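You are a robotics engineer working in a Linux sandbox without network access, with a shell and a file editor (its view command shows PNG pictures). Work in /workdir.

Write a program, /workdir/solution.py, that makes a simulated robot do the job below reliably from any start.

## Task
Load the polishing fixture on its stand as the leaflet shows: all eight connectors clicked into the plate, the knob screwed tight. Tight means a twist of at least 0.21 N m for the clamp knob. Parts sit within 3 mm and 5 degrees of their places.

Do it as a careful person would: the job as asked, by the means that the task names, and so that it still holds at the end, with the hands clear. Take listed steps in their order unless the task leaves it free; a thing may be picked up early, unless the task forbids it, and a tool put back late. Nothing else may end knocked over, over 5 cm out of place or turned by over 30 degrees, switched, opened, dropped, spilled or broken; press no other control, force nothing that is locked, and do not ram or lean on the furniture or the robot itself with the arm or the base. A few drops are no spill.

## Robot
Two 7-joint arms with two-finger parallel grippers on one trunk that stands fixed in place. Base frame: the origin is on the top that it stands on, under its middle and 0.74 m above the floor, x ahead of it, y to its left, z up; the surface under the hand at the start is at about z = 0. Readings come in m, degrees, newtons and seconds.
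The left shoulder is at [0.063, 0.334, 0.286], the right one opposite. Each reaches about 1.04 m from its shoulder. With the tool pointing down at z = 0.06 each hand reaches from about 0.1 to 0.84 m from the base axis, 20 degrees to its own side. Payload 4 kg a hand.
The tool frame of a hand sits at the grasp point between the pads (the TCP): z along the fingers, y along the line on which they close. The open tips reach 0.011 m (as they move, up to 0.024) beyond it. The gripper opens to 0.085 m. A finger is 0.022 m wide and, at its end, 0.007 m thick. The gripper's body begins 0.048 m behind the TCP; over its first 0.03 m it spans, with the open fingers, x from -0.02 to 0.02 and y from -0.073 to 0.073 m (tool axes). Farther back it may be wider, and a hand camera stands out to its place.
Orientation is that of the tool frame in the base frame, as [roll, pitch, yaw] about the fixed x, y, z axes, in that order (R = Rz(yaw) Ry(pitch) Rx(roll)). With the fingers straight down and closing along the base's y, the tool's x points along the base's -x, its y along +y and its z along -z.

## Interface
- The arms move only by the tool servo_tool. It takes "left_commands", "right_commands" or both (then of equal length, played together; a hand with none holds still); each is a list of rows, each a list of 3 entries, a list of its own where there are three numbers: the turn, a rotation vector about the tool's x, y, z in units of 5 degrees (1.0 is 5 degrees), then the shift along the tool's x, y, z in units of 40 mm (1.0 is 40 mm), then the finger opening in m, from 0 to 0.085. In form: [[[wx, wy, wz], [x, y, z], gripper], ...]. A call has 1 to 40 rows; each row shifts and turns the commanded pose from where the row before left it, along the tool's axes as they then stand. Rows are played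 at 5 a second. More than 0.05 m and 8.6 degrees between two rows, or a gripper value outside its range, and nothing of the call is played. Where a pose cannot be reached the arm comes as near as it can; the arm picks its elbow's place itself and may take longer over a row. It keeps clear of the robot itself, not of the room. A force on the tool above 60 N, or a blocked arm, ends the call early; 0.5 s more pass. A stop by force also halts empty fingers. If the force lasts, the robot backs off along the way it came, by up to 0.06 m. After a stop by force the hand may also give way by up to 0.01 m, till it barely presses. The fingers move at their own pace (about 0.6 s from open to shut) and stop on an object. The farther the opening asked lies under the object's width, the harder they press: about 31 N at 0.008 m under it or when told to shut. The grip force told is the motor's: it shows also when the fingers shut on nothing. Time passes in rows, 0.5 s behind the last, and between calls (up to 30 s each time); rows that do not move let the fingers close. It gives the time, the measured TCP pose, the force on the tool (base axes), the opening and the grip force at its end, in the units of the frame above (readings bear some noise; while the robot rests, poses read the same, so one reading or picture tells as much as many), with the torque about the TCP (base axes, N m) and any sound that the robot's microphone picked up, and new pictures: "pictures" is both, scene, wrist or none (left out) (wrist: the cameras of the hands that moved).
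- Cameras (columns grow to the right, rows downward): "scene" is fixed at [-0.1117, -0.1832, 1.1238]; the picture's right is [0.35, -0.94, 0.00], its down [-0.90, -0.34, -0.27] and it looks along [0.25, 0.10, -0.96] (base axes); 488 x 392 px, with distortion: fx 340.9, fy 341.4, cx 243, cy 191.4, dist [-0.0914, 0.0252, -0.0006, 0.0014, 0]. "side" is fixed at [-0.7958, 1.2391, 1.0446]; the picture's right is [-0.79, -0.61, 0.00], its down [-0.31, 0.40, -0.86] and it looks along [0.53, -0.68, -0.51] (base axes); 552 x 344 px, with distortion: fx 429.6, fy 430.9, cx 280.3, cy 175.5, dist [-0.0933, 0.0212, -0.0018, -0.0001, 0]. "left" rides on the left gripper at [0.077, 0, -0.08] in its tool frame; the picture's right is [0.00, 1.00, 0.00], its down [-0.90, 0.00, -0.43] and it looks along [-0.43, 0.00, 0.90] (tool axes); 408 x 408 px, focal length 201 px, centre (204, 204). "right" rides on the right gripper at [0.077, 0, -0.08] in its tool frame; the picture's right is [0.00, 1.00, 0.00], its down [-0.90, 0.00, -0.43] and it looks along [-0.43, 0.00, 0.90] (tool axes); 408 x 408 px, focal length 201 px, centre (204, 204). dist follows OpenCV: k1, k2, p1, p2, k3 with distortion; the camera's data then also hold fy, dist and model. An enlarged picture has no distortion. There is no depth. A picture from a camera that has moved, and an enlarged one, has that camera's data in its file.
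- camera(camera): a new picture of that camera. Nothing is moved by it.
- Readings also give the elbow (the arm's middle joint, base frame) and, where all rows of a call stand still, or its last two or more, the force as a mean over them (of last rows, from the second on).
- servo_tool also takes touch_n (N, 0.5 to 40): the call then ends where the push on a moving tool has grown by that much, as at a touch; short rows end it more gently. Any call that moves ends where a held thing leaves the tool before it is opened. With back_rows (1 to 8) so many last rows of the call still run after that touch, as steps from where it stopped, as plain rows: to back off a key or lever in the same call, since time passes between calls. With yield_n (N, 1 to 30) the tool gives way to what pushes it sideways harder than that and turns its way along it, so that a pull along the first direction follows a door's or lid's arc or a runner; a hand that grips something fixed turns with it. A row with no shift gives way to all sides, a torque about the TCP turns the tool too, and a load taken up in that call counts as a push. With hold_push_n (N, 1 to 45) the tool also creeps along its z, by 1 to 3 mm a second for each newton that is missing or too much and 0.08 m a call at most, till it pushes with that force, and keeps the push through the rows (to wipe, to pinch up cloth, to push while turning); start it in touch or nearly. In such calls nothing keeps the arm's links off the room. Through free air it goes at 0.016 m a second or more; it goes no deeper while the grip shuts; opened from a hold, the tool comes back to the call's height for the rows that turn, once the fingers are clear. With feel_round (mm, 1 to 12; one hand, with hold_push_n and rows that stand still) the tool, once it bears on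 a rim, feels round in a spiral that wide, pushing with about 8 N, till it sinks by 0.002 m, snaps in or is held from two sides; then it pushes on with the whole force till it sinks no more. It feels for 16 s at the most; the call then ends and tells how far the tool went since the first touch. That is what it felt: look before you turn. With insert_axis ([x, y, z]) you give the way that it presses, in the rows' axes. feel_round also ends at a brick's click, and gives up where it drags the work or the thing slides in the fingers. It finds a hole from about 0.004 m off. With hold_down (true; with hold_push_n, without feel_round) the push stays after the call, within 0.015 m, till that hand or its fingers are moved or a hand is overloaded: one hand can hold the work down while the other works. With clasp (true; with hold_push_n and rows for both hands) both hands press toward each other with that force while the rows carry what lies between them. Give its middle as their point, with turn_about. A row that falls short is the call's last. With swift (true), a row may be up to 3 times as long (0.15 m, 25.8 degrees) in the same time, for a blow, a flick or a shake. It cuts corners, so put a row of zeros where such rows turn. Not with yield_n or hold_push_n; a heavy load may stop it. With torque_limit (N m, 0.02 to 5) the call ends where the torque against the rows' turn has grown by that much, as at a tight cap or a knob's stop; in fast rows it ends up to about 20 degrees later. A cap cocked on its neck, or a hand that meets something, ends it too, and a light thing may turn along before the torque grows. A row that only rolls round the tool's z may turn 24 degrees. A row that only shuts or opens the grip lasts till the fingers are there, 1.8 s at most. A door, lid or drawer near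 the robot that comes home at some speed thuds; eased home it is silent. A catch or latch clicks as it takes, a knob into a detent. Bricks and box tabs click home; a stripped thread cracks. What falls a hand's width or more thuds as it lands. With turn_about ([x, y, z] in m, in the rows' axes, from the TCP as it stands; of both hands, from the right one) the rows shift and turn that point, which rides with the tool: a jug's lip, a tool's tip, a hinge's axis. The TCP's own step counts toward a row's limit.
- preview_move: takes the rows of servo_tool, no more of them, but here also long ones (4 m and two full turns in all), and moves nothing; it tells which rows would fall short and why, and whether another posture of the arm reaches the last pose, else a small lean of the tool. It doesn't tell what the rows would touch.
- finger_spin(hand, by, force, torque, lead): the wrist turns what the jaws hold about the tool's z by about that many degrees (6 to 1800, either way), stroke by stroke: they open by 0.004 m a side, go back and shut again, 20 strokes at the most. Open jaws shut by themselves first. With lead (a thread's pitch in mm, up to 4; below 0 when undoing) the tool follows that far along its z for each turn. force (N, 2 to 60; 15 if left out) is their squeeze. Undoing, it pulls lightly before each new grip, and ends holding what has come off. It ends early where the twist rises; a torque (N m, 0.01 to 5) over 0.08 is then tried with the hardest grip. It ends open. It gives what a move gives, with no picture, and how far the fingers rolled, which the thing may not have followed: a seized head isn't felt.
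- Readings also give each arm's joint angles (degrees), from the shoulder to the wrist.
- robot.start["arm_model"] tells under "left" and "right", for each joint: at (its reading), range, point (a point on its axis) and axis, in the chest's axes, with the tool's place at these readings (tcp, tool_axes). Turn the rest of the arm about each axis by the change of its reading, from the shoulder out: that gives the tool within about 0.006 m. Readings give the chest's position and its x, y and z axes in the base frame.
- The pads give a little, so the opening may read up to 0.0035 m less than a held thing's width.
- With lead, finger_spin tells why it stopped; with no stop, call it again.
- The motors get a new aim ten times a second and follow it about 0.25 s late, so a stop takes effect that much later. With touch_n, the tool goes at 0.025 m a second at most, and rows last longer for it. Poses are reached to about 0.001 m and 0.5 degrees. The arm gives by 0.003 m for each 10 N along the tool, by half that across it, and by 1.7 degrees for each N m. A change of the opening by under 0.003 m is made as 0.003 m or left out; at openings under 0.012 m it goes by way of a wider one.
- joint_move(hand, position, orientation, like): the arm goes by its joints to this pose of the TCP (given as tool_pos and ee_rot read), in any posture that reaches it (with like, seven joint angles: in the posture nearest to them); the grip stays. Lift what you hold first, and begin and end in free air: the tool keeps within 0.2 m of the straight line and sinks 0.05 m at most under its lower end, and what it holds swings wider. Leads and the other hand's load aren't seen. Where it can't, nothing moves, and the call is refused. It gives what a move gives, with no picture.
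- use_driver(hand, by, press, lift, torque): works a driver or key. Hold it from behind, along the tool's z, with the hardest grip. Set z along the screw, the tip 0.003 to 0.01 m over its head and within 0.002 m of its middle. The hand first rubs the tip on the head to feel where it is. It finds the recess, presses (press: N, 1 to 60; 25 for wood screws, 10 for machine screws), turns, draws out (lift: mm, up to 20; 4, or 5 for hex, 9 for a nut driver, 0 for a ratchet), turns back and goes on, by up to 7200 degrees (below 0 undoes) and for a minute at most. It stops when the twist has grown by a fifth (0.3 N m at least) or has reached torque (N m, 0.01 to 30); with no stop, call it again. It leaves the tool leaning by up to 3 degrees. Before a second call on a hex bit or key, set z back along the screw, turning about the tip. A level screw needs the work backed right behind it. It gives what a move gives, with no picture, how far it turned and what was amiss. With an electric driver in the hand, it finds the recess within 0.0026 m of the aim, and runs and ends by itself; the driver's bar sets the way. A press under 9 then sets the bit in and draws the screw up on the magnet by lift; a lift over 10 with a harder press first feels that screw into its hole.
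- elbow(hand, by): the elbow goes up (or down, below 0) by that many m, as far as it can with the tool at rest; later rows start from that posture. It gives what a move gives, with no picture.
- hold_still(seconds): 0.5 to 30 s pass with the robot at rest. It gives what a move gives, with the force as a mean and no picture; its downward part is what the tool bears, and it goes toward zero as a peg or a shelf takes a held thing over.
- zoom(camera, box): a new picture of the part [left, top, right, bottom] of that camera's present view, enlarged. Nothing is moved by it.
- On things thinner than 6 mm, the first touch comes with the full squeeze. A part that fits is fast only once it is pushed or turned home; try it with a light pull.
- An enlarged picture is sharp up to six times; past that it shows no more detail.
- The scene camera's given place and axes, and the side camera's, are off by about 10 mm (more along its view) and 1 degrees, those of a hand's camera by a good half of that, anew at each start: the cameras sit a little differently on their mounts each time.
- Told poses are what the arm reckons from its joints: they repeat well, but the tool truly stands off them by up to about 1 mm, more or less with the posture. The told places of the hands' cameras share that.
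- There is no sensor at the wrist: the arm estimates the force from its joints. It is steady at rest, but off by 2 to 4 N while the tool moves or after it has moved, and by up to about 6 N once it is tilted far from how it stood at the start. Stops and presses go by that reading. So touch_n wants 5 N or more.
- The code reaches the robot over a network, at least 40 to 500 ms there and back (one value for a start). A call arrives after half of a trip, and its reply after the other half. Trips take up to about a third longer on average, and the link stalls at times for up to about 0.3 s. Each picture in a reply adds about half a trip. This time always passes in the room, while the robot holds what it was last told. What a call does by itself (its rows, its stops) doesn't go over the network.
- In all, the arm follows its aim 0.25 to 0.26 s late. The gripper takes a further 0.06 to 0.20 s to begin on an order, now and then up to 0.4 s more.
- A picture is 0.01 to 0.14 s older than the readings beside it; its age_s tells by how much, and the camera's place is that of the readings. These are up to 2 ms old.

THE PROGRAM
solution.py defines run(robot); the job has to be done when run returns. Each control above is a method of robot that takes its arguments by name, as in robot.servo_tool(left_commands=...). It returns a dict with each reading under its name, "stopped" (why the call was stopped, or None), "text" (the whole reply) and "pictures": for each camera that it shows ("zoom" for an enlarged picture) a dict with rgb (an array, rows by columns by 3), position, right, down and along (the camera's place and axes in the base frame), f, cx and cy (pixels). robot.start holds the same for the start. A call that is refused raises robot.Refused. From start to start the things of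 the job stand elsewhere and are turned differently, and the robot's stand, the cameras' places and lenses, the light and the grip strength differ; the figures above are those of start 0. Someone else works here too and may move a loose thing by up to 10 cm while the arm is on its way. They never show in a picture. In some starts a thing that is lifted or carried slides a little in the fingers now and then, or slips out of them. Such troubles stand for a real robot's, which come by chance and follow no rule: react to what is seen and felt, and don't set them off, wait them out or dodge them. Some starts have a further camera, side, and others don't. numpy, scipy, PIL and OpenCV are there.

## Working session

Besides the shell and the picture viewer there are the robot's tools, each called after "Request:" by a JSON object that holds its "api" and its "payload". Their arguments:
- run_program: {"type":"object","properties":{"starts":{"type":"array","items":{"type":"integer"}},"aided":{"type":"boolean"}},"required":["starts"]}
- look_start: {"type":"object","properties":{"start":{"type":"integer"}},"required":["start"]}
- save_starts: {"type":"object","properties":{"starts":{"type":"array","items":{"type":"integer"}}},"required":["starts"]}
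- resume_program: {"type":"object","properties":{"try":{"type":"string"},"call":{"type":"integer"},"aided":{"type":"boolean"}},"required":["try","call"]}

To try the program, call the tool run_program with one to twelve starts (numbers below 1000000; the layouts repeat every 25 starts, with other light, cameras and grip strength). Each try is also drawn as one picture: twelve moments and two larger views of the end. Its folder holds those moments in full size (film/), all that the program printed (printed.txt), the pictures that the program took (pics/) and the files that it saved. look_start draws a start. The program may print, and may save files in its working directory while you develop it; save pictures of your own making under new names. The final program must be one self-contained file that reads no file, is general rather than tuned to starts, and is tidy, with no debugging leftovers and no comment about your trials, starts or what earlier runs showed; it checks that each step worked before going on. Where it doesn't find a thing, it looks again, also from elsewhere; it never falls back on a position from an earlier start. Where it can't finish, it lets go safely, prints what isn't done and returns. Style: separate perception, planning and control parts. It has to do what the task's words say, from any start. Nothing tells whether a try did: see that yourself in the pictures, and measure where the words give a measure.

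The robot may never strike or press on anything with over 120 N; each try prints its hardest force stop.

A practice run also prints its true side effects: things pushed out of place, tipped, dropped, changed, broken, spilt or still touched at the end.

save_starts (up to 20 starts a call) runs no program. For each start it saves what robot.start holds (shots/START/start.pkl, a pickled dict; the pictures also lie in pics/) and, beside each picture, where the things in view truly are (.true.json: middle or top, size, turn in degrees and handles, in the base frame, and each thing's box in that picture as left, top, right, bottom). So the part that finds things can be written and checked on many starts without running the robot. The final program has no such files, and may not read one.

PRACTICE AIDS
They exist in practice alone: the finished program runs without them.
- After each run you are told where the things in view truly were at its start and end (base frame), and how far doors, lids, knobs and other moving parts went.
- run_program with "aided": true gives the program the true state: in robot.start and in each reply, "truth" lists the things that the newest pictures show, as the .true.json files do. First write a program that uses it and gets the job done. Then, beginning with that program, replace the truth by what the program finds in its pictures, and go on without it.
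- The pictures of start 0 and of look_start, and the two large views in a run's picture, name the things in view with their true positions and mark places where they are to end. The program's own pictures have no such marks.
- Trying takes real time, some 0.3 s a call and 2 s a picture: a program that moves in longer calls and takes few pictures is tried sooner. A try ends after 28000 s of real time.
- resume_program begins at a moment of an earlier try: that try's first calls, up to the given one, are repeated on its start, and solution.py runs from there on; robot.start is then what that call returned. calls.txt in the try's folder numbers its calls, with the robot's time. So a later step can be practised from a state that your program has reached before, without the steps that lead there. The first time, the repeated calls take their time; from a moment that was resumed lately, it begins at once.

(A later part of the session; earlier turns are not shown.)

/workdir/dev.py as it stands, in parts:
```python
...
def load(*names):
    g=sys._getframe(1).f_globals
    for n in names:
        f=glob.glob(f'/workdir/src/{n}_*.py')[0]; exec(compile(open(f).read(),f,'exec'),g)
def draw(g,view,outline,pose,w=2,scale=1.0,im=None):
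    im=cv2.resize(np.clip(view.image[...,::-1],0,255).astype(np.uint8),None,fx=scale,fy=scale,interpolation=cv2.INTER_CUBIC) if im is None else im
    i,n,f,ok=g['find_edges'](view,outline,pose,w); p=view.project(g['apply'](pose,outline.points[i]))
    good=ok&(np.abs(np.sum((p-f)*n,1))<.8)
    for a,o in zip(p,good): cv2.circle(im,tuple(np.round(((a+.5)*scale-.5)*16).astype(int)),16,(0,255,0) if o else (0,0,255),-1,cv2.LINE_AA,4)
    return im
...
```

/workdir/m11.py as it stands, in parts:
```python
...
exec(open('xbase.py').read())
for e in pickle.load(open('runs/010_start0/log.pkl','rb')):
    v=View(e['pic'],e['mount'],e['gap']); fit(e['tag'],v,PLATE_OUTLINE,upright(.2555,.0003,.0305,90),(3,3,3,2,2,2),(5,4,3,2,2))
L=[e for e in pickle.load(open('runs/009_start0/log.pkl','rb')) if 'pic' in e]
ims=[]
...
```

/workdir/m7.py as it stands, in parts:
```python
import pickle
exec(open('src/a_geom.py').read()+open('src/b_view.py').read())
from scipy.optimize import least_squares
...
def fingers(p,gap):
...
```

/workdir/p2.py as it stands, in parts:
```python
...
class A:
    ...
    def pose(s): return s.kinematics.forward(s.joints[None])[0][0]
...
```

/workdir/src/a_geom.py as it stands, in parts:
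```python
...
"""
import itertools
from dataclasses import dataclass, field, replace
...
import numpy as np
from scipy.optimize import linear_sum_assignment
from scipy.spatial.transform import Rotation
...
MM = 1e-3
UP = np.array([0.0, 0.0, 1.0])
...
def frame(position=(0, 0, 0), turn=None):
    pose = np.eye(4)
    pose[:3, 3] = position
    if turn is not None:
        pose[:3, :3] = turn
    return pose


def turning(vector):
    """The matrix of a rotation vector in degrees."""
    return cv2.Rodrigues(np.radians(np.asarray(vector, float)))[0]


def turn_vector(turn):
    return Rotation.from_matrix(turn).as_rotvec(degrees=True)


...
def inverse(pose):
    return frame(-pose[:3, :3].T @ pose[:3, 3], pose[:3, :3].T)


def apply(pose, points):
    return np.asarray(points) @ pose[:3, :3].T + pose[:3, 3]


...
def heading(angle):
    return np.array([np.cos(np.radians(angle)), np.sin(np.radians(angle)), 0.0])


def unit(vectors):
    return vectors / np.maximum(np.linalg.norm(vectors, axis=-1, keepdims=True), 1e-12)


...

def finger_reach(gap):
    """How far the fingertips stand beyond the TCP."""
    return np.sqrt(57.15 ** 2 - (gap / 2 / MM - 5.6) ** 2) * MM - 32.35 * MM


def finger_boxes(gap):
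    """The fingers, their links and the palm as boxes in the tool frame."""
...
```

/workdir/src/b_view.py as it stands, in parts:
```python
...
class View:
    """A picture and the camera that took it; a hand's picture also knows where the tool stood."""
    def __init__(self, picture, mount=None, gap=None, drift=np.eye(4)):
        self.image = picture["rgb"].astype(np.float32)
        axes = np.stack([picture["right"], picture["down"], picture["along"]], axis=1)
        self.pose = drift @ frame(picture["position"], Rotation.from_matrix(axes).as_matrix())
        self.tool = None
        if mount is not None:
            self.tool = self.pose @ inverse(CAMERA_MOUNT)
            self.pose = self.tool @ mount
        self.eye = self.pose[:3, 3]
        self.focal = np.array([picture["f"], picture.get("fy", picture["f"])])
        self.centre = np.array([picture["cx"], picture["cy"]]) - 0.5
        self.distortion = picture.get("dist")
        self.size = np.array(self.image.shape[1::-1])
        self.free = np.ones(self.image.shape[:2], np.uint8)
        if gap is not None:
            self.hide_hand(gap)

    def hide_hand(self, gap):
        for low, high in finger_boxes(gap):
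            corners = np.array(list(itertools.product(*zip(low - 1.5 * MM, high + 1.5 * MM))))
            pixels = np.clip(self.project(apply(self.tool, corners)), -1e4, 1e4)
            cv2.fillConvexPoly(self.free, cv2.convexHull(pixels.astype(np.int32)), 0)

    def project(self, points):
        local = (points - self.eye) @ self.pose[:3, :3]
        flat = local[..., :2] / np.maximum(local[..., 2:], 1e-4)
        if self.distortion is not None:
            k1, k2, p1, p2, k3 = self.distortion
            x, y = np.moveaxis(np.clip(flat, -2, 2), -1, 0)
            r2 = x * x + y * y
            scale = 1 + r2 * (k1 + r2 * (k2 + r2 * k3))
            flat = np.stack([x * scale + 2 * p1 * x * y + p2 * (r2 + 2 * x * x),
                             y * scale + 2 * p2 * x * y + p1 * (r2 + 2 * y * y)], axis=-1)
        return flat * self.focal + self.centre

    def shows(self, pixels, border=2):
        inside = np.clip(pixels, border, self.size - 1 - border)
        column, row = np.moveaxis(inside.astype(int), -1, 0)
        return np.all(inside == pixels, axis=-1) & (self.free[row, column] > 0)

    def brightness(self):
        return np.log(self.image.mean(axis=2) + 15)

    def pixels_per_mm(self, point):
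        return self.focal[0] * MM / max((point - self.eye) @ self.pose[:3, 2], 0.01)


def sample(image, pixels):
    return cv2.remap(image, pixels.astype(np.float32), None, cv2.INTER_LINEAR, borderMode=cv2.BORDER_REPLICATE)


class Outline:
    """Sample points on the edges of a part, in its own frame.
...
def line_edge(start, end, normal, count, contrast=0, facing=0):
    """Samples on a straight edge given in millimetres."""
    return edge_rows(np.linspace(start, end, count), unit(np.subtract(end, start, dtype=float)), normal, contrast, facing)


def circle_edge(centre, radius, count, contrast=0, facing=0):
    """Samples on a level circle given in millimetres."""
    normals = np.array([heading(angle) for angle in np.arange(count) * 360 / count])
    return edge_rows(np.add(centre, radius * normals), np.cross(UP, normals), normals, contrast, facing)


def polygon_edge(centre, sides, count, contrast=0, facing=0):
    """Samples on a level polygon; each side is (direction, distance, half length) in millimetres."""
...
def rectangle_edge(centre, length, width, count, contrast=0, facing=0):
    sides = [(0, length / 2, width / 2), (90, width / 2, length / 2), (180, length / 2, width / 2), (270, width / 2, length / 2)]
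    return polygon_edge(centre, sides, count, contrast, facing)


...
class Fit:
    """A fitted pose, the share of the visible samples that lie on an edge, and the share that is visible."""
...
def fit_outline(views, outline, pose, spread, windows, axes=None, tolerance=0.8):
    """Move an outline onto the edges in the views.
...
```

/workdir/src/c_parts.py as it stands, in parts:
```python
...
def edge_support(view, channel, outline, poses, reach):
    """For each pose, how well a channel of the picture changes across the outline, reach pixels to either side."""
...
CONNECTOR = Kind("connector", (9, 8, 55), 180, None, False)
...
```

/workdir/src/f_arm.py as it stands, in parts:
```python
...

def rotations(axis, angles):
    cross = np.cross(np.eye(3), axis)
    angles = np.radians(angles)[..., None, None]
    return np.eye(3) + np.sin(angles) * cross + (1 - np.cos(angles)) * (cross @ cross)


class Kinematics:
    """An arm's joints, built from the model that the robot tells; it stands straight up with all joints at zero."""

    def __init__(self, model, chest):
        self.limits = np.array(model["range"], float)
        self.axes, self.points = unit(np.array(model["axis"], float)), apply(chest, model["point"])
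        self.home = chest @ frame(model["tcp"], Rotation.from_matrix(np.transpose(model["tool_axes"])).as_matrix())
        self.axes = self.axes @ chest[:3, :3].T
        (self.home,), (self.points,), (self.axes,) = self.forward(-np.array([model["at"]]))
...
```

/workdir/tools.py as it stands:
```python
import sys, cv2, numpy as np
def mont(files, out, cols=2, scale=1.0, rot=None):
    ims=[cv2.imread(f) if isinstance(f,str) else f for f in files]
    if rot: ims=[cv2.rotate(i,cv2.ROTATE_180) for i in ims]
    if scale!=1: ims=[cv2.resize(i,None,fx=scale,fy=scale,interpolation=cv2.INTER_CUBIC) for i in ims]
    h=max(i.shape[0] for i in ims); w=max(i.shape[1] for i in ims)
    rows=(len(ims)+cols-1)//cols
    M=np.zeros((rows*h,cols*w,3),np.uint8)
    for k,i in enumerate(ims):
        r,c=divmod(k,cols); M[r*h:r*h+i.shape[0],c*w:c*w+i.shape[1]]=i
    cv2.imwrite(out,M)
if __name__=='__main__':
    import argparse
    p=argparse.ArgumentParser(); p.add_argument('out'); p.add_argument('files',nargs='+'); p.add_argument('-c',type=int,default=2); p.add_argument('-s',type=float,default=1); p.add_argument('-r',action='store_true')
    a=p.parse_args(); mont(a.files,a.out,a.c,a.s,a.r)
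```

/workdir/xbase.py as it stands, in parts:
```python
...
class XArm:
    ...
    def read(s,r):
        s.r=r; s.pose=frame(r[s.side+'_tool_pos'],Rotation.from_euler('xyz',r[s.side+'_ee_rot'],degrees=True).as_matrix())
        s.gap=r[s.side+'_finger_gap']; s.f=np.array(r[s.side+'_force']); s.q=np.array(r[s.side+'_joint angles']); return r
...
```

View /workdir/v/a.png

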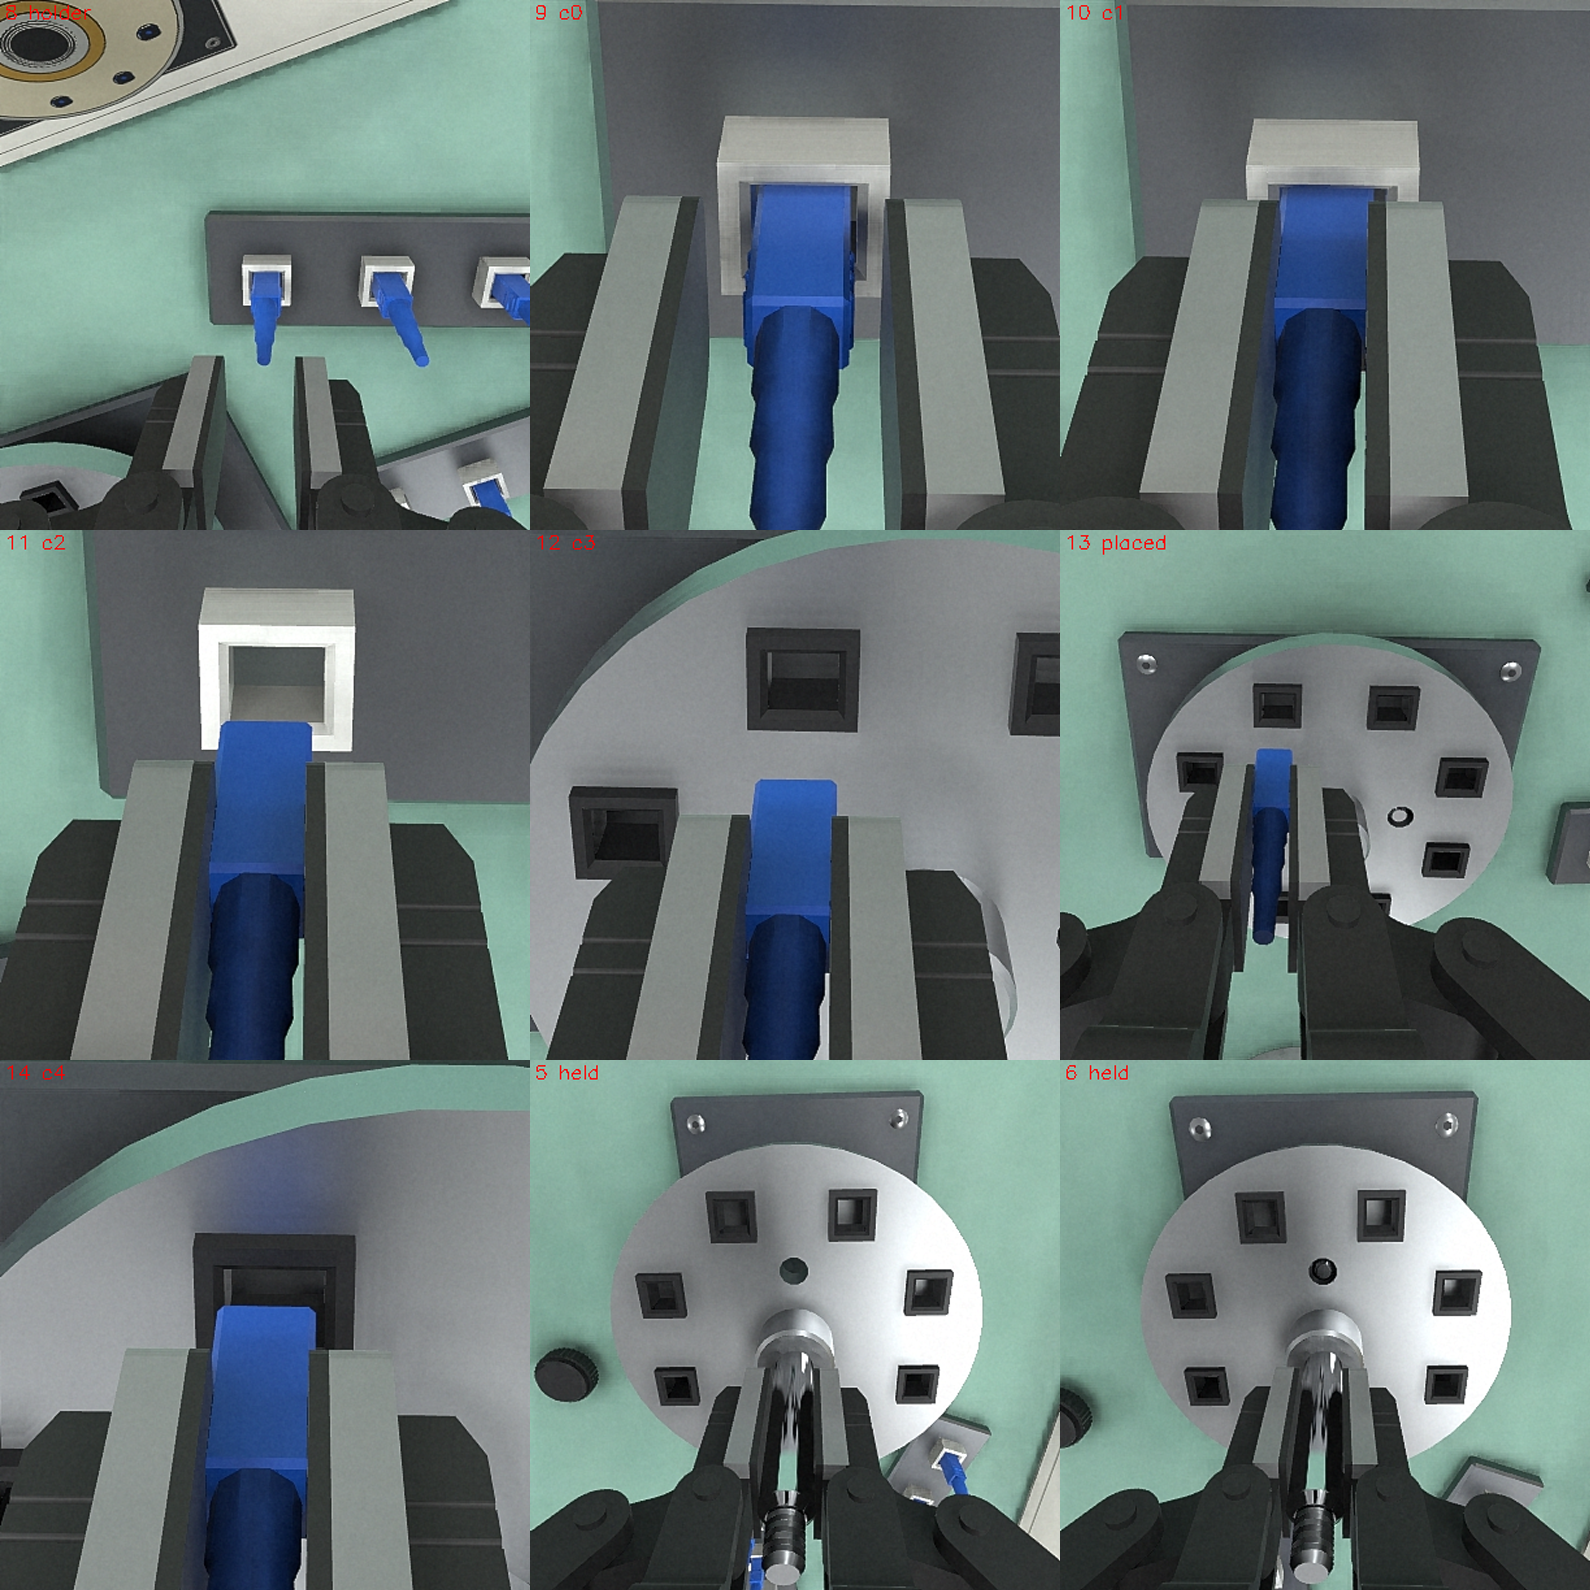

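```bash
cd /workdir && cat > m17.py <<'EOF'
from dev import *
load('a','b','c','d'); G=globals()
import copy
L=[e for e in pickle.load(open('runs/009_start0/log.pkl','rb'))+pickle.load(open('runs/010_start0/log.pkl','rb')) if 'pic' in e]
def blue(v):
    v=copy.copy(v); v.image=np.repeat(v.image@np.float32([[-.5],[-.5],[1]]),3,axis=2); return v
def make(p):
    return Outline(rectangle_edge((0,0,p['z0']),p['a'],p['b'],6,-1,1),
      *[line_edge((x*p['a']/2,y*p['b']/2,1.5),(x*p['a']/2,y*p['b']/2,7),unit(np.array([x,y,0.])),5,-1,1) for x in(-1,1) for y in(-1,1)],
      circle_edge((0,0,p['z1']),p['r1'],24,1,1),circle_edge((0,0,55),p['r2'],16,-1,-1))
p=dict(z0=.35,a=8.65,b=7.65,z1=24.5,r1=4.1,r2=1.8)
ims=[]
for i in (11,12,13,14):
    e=L[i]; v=View(e['pic'],e['mount']); T=v.tool
    P=T@frame((0,0,.040),np.array([[0,1,0],[1,0,0],[0,0,-1.]]))
    b=blue(v); f=fit_outline([b],make(p),P,(1.5,1,1.5,1,3,1),np.array([2,1.2,.6,.4,.3])*v.pixels_per_mm(P[:3,3]),T[:3,:3]); Q=inverse(T)@f.pose
    print(i,Q[:3,3]/MM,turn_vector(Q[:3,:3]@(inverse(T)@P)[:3,:3].T),f.score,f.seen)
    ims.append(draw(G,b,make(p),f.pose,scale=2,im=cv2.resize(e['pic']['rgb'][...,::-1],None,fx=2,fy=2)))
mont(ims,'v/a.png',2,1)
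EOF
python3 m17.py
```

```text
11 [ 0.01 -0.1  39.91] [ 0.12  0.49 -0.02] 0.5555555555555556 0.6428571428571429
12 [ 0.02 -0.16 39.88] [ 0.21  0.47 -0.08] 0.5555555555555556 0.6428571428571429
13 [-0.21 -0.15 40.13] [ 0.14 -1.46 -0.  ] 0.4857142857142857 0.8333333333333334
14 [-0.29 -0.23 40.45] [-0.05  0.42  0.02] 0.5925925925925926 0.6428571428571429
```

View /workdir/v/a.png

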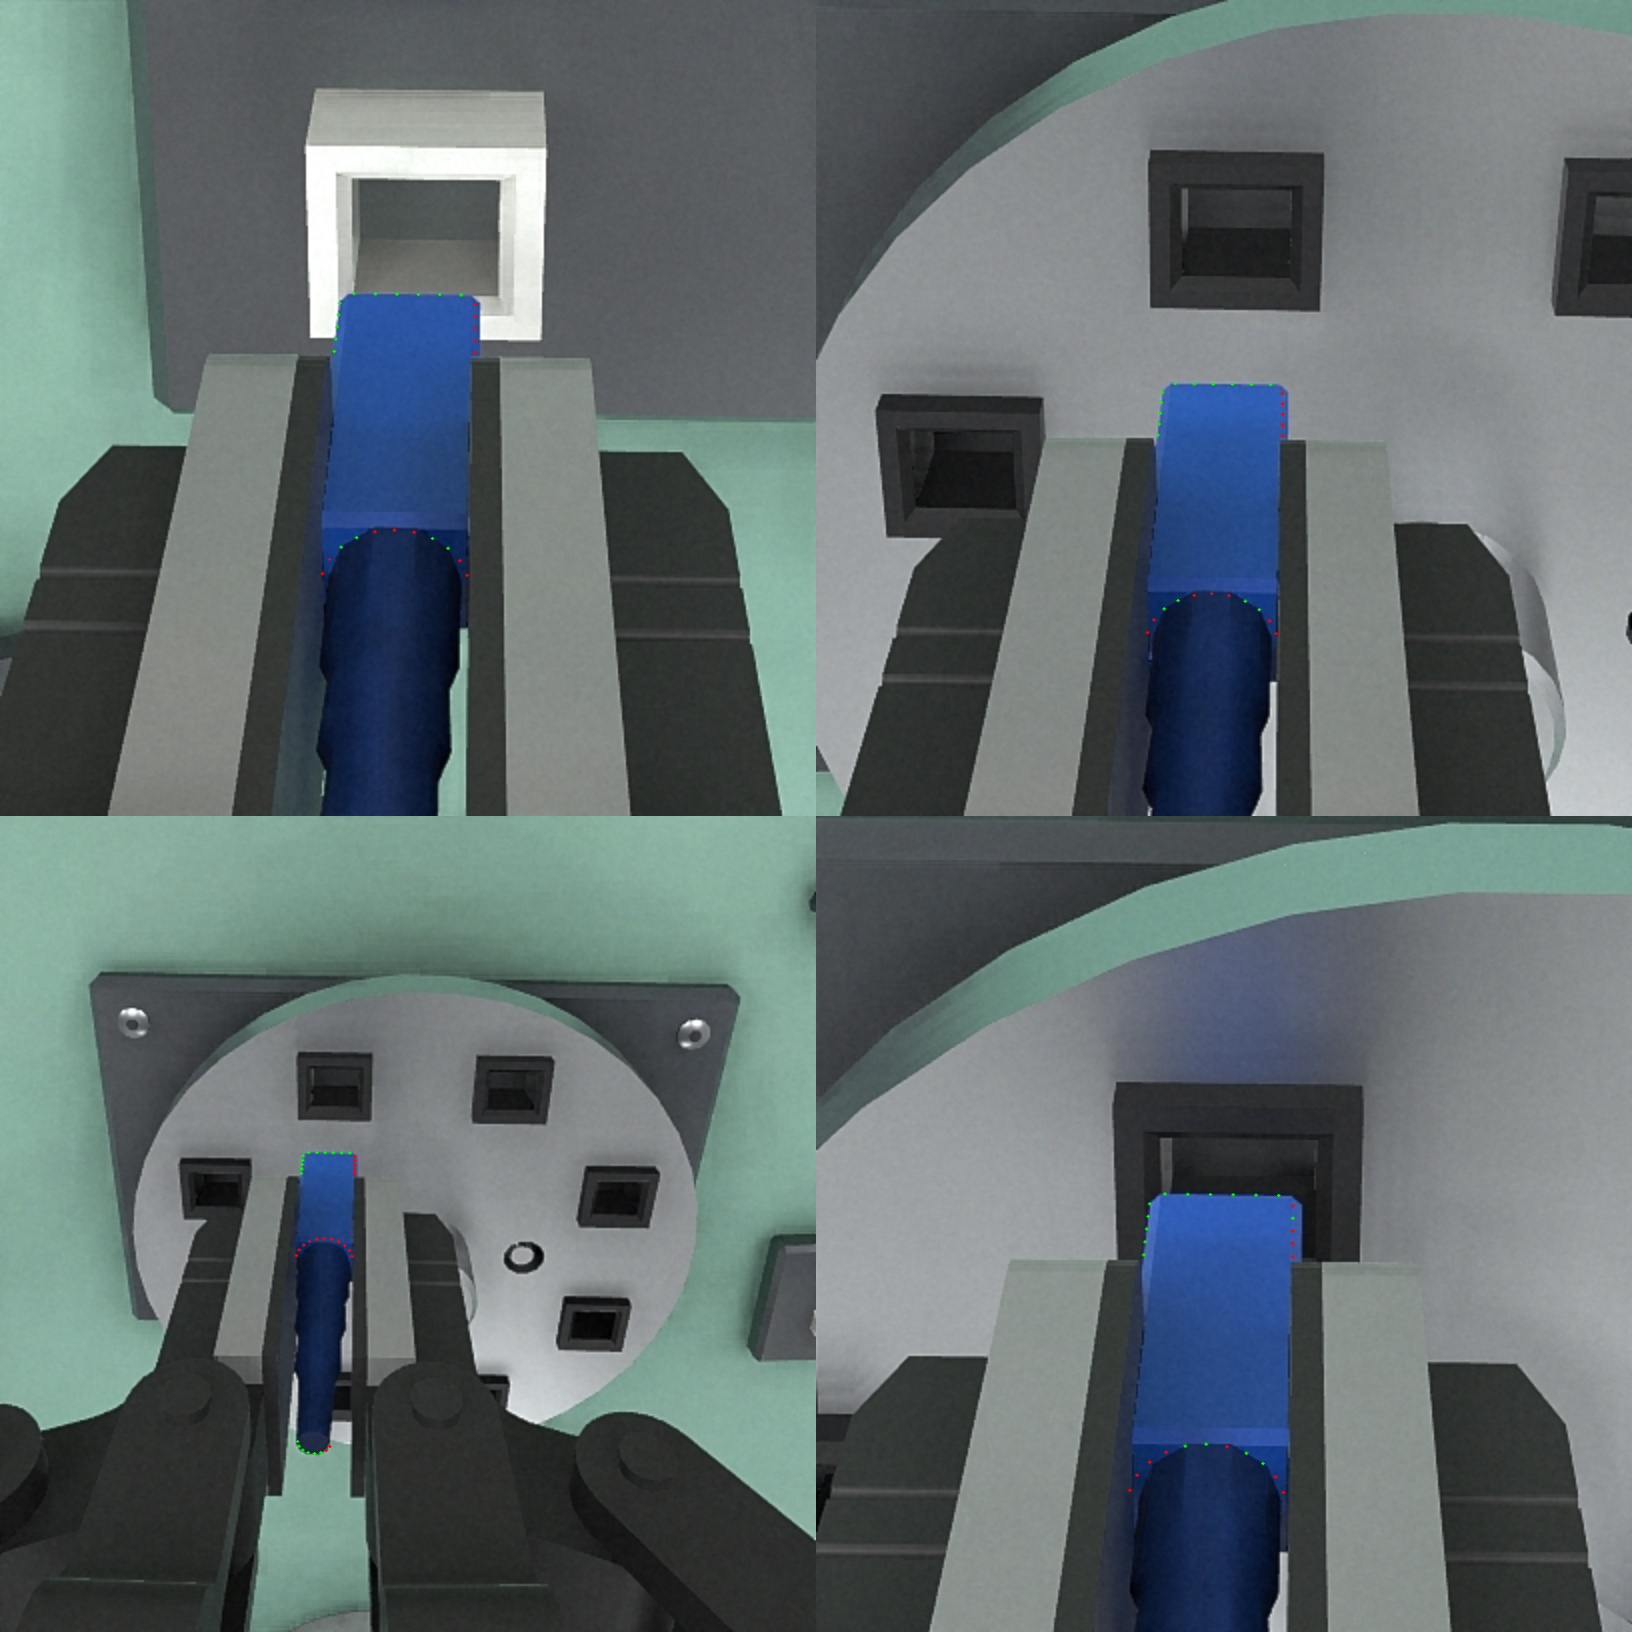

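```bash
cd /workdir && python3 - <<'EOF'
p='src/b_view.py'; s=open(p).read()
a=s.index("        if gap is not None:\n            self.hide_hand"); b=s.index("    def project")
s=s[:a]+'''        if gap is not None:
            for low, high in finger_boxes(gap):
                self.hide(apply(self.tool, box_corners(low - MM, high + MM)))

    def hide(self, points):
        """Leave out what lies behind a convex body."""
        pixels = np.clip(self.project(points), -1e4, 1e4)
        cv2.fillConvexPoly(self.free, cv2.convexHull(np.round(pixels).astype(np.int32)), 0)

'''+s[b:]
s=s.replace('''    def pixels_per_mm''','''    def blue(self):
        """The same view, showing only how much bluer than grey each pixel is."""
        view = copy.copy(self)
        view.image = np.repeat(self.image @ np.float32([[-0.5], [-0.5], [1]]), 3, axis=2)
        return view

    def pixels_per_mm''')
open(p,'w').write(s)
p='src/a_geom.py'; s=open(p).read()
s=s.replace("import itertools","import copy\nimport itertools")
s=s.replace('''def finger_reach''','''def box_corners(low, high):
    return np.array(list(itertools.product(*zip(low, high))))


def ring_points(radius, height, count=16):
    return np.array([radius * heading(angle) + height * UP for angle in np.arange(count) * 360 / count])


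def finger_reach''')
open(p,'w').write(s)
EOF
cat > src/d2_conn.py <<'EOF'


CONNECTOR_BODY = np.vstack([box_corners((-4.5, -4, 0) + cut, (4.5, 4, 24.5) - cut) for cut in 0.7 * (1 - np.eye(3))])
CONNECTOR_BOOT = np.vstack([ring_points(4.0, 26), ring_points(3.9, 34), ring_points(1.8, 55)])


def connector_outline(view, pose):
    """The silhouette of a connector's body and boot tip as this view sees it, and the near edge of its shoulder."""
    eye = apply(inverse(pose), view.eye) / MM

    def pixels(points):
        return view.project(apply(pose, points * MM)).astype(np.float32)

    rows = []
    for piece, other in ((CONNECTOR_BODY, CONNECTOR_BOOT), (CONNECTOR_BOOT, CONNECTOR_BODY)):
        corners, cover = piece[cv2.convexHull(pixels(piece), returnPoints=False)[:, 0]], cv2.convexHull(pixels(other))
        for start, end in zip(corners, np.roll(corners, 1, axis=0)):
            count = round(np.linalg.norm(end - start) / 1.2)
            if count and (piece is CONNECTOR_BODY or start[2] == end[2] == 55):
                normal, inset = unit(np.cross(end - start, eye - start)), (end - start) / count / 2
                edge = line_edge(start + inset, end - inset, normal * np.sign(normal @ (start - piece.mean(axis=0))), count, -1)
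                rows += [row for row, pixel in zip(edge, pixels(edge[:, :3])) if cv2.pointPolygonTest(cover, tuple(map(float, pixel)), True) < -2]
    side = round(np.arctan2(eye[1], eye[0]) / np.pi * 2) % 4
    if abs(eye[2] - 24.5) < 3 * np.hypot(*eye[:2]):
        rows += list(polygon_edge(24.5 * UP, [(90 * side, (3.8, 3.3)[side % 2], 2.5)], 5, 1))
    return Outline(*rows)


def shows_connector(view, pose):
    """Whether the view is blue all along a connector at this pose; None if it can't see there."""
    pixels = view.project(apply(pose, np.outer(np.linspace(14, 42, 15), UP) * MM))
    pixels = pixels[view.shows(pixels)]
    if len(pixels) < 6:
        return None
    colours = sample(view.image, pixels[None])[0]
    return np.mean(colours @ (-0.5, -0.5, 1) / (colours.sum(axis=1) + 20) > 0.13) > 0.7


def fit_in_hand(view, kind, pose):
    """Fit a held part, which may have slid along the pads or swung about the line between them."""
    scale, axes = view.pixels_per_mm(pose[:3, 3]), view.tool[:3, :3]
    pads = view.tool @ frame((0, 0, 0.018))
    if kind is CONNECTOR:
        view = view.blue()

    def outline(at):
        return connector_outline(view, at) if kind is CONNECTOR else kind.outline

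    def refined(start, reach):
        windows = np.maximum(np.array([reach, 0.6 * reach, 0.8, 0.5, 0.3]) * scale, 2)
        spread = (1.5, 0.8, 1.5, 0.7, 3, 0.7 if kind is CONNECTOR else 2)
        return fit_outline([view], outline(start), start, spread, windows, axes, max(0.7, 0.17 * scale))

    fit = refined(pose, 2)
    if fit.score > 0.75:
        return fit
    slides = itertools.product(np.arange(-6, 7, 2) * MM, np.arange(-4, 13, 2) * MM, np.arange(-24, 25, 4))
    poses = np.array([pads @ frame((x, 0, z), turning((0, swing, 0))) @ inverse(pads) @ pose for x, z, swing in slides])
    channel = np.log(np.maximum(view.image[..., 0], 0) + 25) if kind is CONNECTOR else view.brightness()
    support = edge_support(view, channel, outline(pose), poses, max(1.5, 0.9 * scale))
    fits = [refined(refined(poses[k], 2).pose, 1) for k in np.argsort(-support)[:6]]
    best = max(fits, key=lambda one: one.score)
    return best if best.score > fit.score + 0.1 else fit
EOF
cat > m17.py <<'EOF'
from dev import *
load('a','b','c','d','d2'); G=globals()
L=[e for e in pickle.load(open('runs/009_start0/log.pkl','rb'))+pickle.load(open('runs/010_start0/log.pkl','rb')) if 'pic' in e]
ims=[]
for i in (11,12,13,14,15,16):
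    e=L[i]; v=View(e['pic'],e['mount'],e['gap']); T=v.tool
    P0=T@frame((0,0,.040),np.array([[0,1,0],[1,0,0],[0,0,-1.]]))
    for d in ((0,0,0),(0,-3,0),(2,0,0),(0,-6,10),(0,0,-6)):
        pads=T@frame((0,0,.018)); P=pads@frame((d[0]*MM,0,d[1]*MM),turning((0,d[2],0)))@inverse(pads)@P0
        t0=time.time(); f=fit_in_hand(v,CONNECTOR,P); Q=inverse(T)@f.pose
        if i in(13,15) or d==(0,0,0): print(i,d,Q[:3,3]/MM,turn_vector(Q[:3,:3]@(inverse(T)@P0)[:3,:3].T),round(f.score,2),round(f.seen,2),shows_connector(v,f.pose),round(time.time()-t0,2))
        if d==(0,0,0): ims.append(draw(G,v.blue(),connector_outline(v,f.pose),f.pose,scale=1.5,im=cv2.resize(e['pic']['rgb'][...,::-1],None,fx=1.5,fy=1.5)))
mont(ims,'v/a.png',3,1)
EOF
python3 m17.py
```

```text
11 (0, 0, 0) [-0.16  0.   40.06] [-0.   -1.6  -0.01] 0.69 0.18 True 0.11
12 (0, 0, 0) [-0.16  0.   40.06] [ 0.   -1.59 -0.01] 0.69 0.19 True 0.1
13 (0, 0, 0) [-4.27 -0.   45.28] [ -0.02 -23.86   0.07] 0.55 0.19 True 0.11
13 (0, -3, 0) [-5.05 -0.   46.54] [ -0.02 -23.86   0.06] 0.55 0.19 True 0.11
13 (2, 0, 0) [-4.68 -0.   45.94] [ -0.02 -23.84   0.07] 0.55 0.19 True 0.1
13 (0, -6, 10) [ 3.62  0.   33.78] [ 0.01 -3.82 -0.01] 0.47 0.29 True 0.11
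13 (0, 0, -6) [-6.25 -0.2  48.24] [ -0.03 -30.45   0.06] 0.9 0.39 True 0.1
14 (0, 0, 0) [-0.11 -0.   40.08] [-0.08 -1.5   0.12] 0.69 0.18 True 0.1
15 (0, 0, 0) [-6.49 -0.6  49.01] [ -0.04 -23.93   0.05] 0.5 0.21 True 0.1
15 (0, -3, 0) [-3.54 -0.   44.24] [ -0.03 -23.81   0.07] 0.5 0.21 True 0.1
15 (2, 0, 0) [-6.9  -0.66 49.67] [ -0.05 -23.94   0.05] 0.59 0.3 True 0.1
15 (0, -6, 10) [ 5.18 -0.   31.46] [-0.   -3.17  0.01] 0.42 0.29 True 0.1
15 (0, 0, -6) [-6.14 -0.45 48.25] [ -0.03 -29.88   0.08] 0.81 0.38 True 0.1
16 (0, 0, 0) [-8.41 -0.84 49.93] [ -0.02 -19.92  -0.04] 0.55 0.22 True 0.1
```

View /workdir/v/a.png

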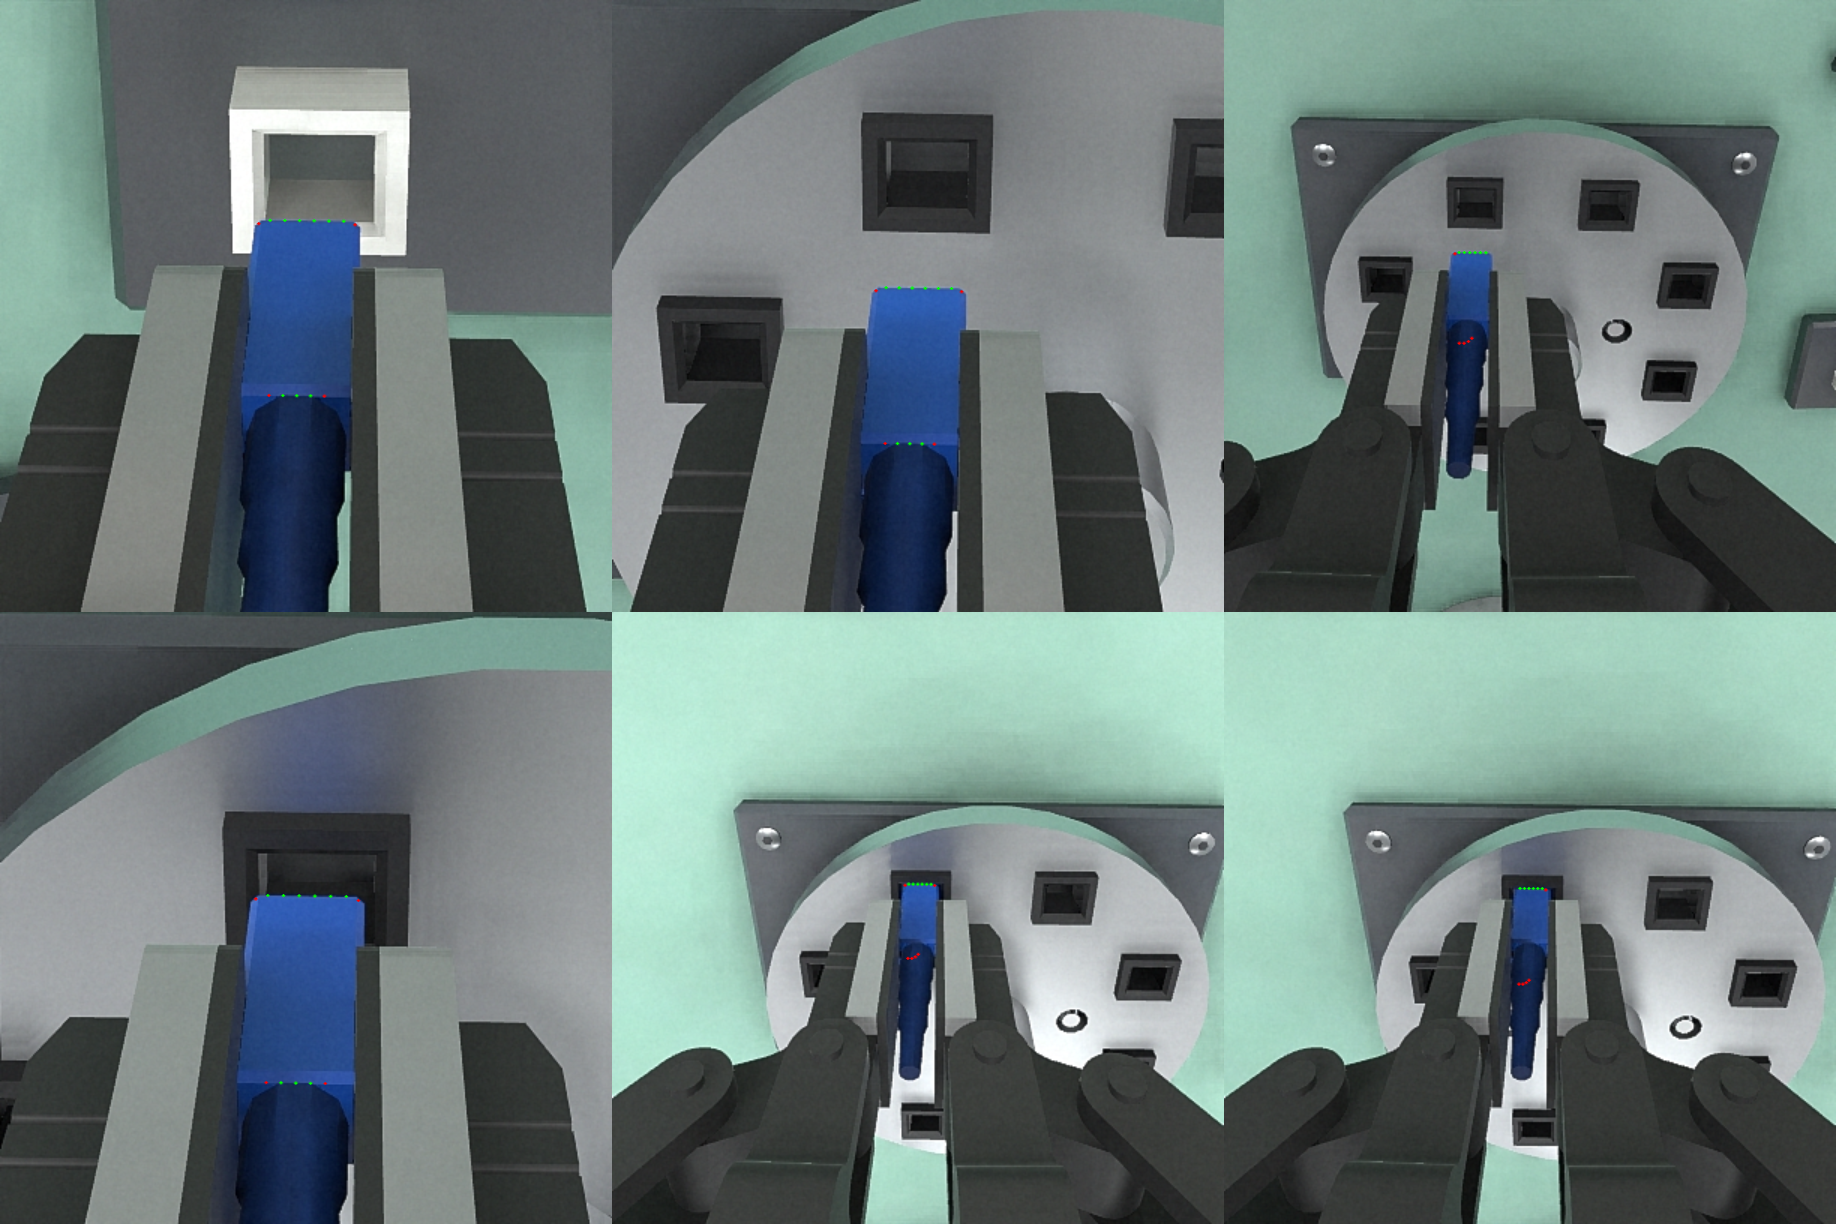

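```bash
cd /workdir && python3 - <<'EOF'
p='src/b_view.py'; s=open(p).read()
s=s.replace('''        """The same view, showing only how much bluer than grey each pixel is."""
        view = copy.copy(self)
        view.image = np.repeat(self.image @ np.float32([[-0.5], [-0.5], [1]]), 3, axis=2)
        return view
''','''        """The same view, showing only how much bluer than grey each pixel is, with nothing left out."""
        view = copy.copy(self)
        view.image = np.repeat(self.image @ np.float32([[-0.5], [-0.5], [1]]), 3, axis=2)
        view.free = np.ones_like(self.free)
        return view

    def is_blue(self):
        image = cv2.GaussianBlur(self.image, None, 0.8)
        return (image @ np.float32([-0.5, -0.5, 1]) > 0.13 * (image.sum(axis=2) + 30)).astype(np.float32)
''')
open(p,'w').write(s)
p='src/d2_conn.py'; s=open(p).read()
s=s[:s.index("def shows_connector")]+'''def shows_connector(view, pose):
    """Whether the view is blue all along a connector at this pose; None if it can't see there."""
    pixels = view.project(apply(pose, np.outer(np.linspace(14, 42, 15), UP) * MM))
    pixels = pixels[view.shows(pixels)]
    return bool(sample(view.is_blue(), pixels[None]).mean() > 0.7) if len(pixels) > 5 else None


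def slid_poses(tool, pose, step):
    """The poses that a held part has after sliding along the pads and swinging about the line between them, and by how much."""
    pads = tool @ frame((0, 0, 0.018))
    slides = np.array(list(itertools.product(np.arange(-6, 6.1, step), np.arange(-8, 12.1, step), np.arange(-12, 12.1, step) * 2.5)))
    moves = np.tile(np.eye(4), (len(slides), 1, 1))
    moves[:, :3, :3], moves[:, [0, 2], 3] = rotations(np.eye(3)[1], slides[:, 2]), slides[:, :2] * MM
    return pads @ moves @ inverse(pads) @ pose, slides


def fit_between_pads(view, outline, pose, reach, twist):
    scale = view.pixels_per_mm(pose[:3, 3])
    windows = np.maximum(np.array([reach, 0.6 * reach, 0.7, 0.4, 0.3]) * scale, 2)
    return fit_outline([view], outline, pose, (1.5, 0.8, 1.5, 0.7, 3, twist), windows, view.tool[:3, :3], max(0.7, 0.17 * scale))


def fit_held_connector(view, pose, gap):
    """Fit a held connector, starting from where the blue between the fingers begins and ends."""
    def bearings(points):
        x, _, z = np.moveaxis((points - view.eye) @ view.tool[:3, :3], -1, 0)
        return np.degrees(np.arctan2(-x, z))

    line = apply(view.tool, np.column_stack([np.linspace(0.03, -0.12, 900), np.zeros(900), np.full(900, 0.02)]))
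    pixels = view.project(line)
    runs, _ = ndimage.label(ndimage.median_filter(sample(view.is_blue(), pixels[None])[0] > 0.5, 9))
    run = runs[np.abs(bearings(line) - bearings(apply(pose, 20 * MM * UP))).argmin()]
    if not run:
        return Fit(pose, 0.0, 0.0)
    poses, slides = slid_poses(view.tool, pose, 0.5)
    seen = bearings(line[runs == run])
    corners = np.vstack([CONNECTOR_BODY, CONNECTOR_BOOT[::4]]) * MM
    spans = bearings(corners @ poses[:, :3, :3].transpose(0, 2, 1) + poses[:, None, :3, 3])
    misses = (spans.min(axis=1) - seen.min()) ** 2 + (spans.max(axis=1) - seen.max()) ** 2
    unlikely = np.linalg.norm(slides / (1, 2, 4), axis=1)
    blue = view.blue()
    for side in (-1, 1):
        blue.hide(apply(view.tool, [(x * MM, side * (gap / 2 + out * MM), finger_reach(gap) - back * MM)
                                    for x, back in ((-11, 36), (11, 36), (11, 2), (6, -0.5), (-11, 0)) for out in (-0.5, 7)]))
    fits = []
    for depth in range(-6, 12, 3):
        index = np.argmin(misses / 0.2 ** 2 + unlikely + 1e3 * (np.abs(slides[:, 1] - depth) > 1))
        fit = fit_between_pads(blue, connector_outline(blue, poses[index]), poses[index], 1.2, 0.7)
        fits.append((fit.score - 0.02 * unlikely[index], fit))
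    return max(fits, key=lambda pair: pair[0])[1]


def fit_held(view, kind, pose, gap):
    """Fit a part that was last seen at this pose in the fingers."""
    if kind is CONNECTOR:
        return fit_held_connector(view, pose, gap)
    fit = fit_between_pads(view, kind.outline, pose, 2.5, 2)
    if fit.score < 0.7:
        poses = slid_poses(view.tool, pose, 2)[0]
        support = edge_support(view, view.brightness(), kind.outline, poses, max(1.5, 1.2 * view.pixels_per_mm(pose[:3, 3])))
        other = max((fit_between_pads(view, kind.outline, poses[k], 2.5, 2) for k in np.argsort(-support)[:6]), key=lambda one: one.score)
        return other if other.score > fit.score + 0.1 else fit
    return fit
'''
open(p,'w').write(s)
p='src/a_geom.py'; s=open(p).read()
s=s.replace("from scipy.optimize","from scipy import ndimage\nfrom scipy.optimize")
f=open('src/f_arm.py').read(); a=f.index("def rotations"); b=f.index("class Kinematics"); rot=f[a:b]; open('src/f_arm.py','w').write(f[:a]+f[b:])
s=s.replace("def turn_vector",rot+"def turn_vector")
open(p,'w').write(s)
p='m17.py'; s=open(p).read()
s=s.replace("fit_in_hand(v,CONNECTOR,P)","fit_held(v,CONNECTOR,P,e['gap'])")
open(p,'w').write(s)
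EOF
python3 m17.py
```

```text
11 (0, 0, 0) [ 4.05  0.16 36.11] [ 0.03 28.88 -0.01] 0.56 0.25 True 0.25
12 (0, 0, 0) [ 3.94  0.14 36.28] [ 0.06 28.91 -0.04] 0.56 0.25 True 0.15
13 (0, 0, 0) [-0.35 -0.01 40.42] [-0.04 -1.33  0.04] 0.6 0.45 True 0.16
13 (0, -3, 0) [-0.47 -0.02 40.61] [-0.04 -1.25  0.04] 0.6 0.45 True 0.15
13 (2, 0, 0) [ 0.62  0.08 38.78] [-0.01 -2.01  0.03] 0.6 0.45 True 0.15
13 (0, -6, 10) [ 0.6   0.08 38.81] [-0.   -2.    0.03] 0.6 0.45 True 0.15
13 (0, 0, -6) [ 0.14  0.04 39.58] [-0.02 -1.69  0.04] 0.6 0.45 True 0.15
14 (0, 0, 0) [ 4.02  0.13 36.22] [-0.08 28.87  0.08] 0.61 0.25 True 0.14
15 (0, 0, 0) [-0.4  -0.04 40.47] [-0.05 -3.66  0.05] 0.57 0.45 True 0.16
15 (0, -3, 0) [-1.11 -0.13 41.63] [-0.05 -3.26  0.04] 0.57 0.45 True 0.16
15 (2, 0, 0) [ 0.35  0.03 39.19] [-0.01 -4.14  0.05] 0.55 0.44 True 0.16
15 (0, -6, 10) [ 0.31  0.03 39.27] [-0.02 -4.12  0.05] 0.55 0.44 True 0.15
15 (0, 0, -6) [-1.13 -0.12 41.67] [-0.05 -3.24  0.04] 0.57 0.45 True 0.16
16 (0, 0, 0) [-2.35 -0.13 41.5 ] [ 0.01 -2.6  -0.01] 0.48 0.38 True 0.16
```

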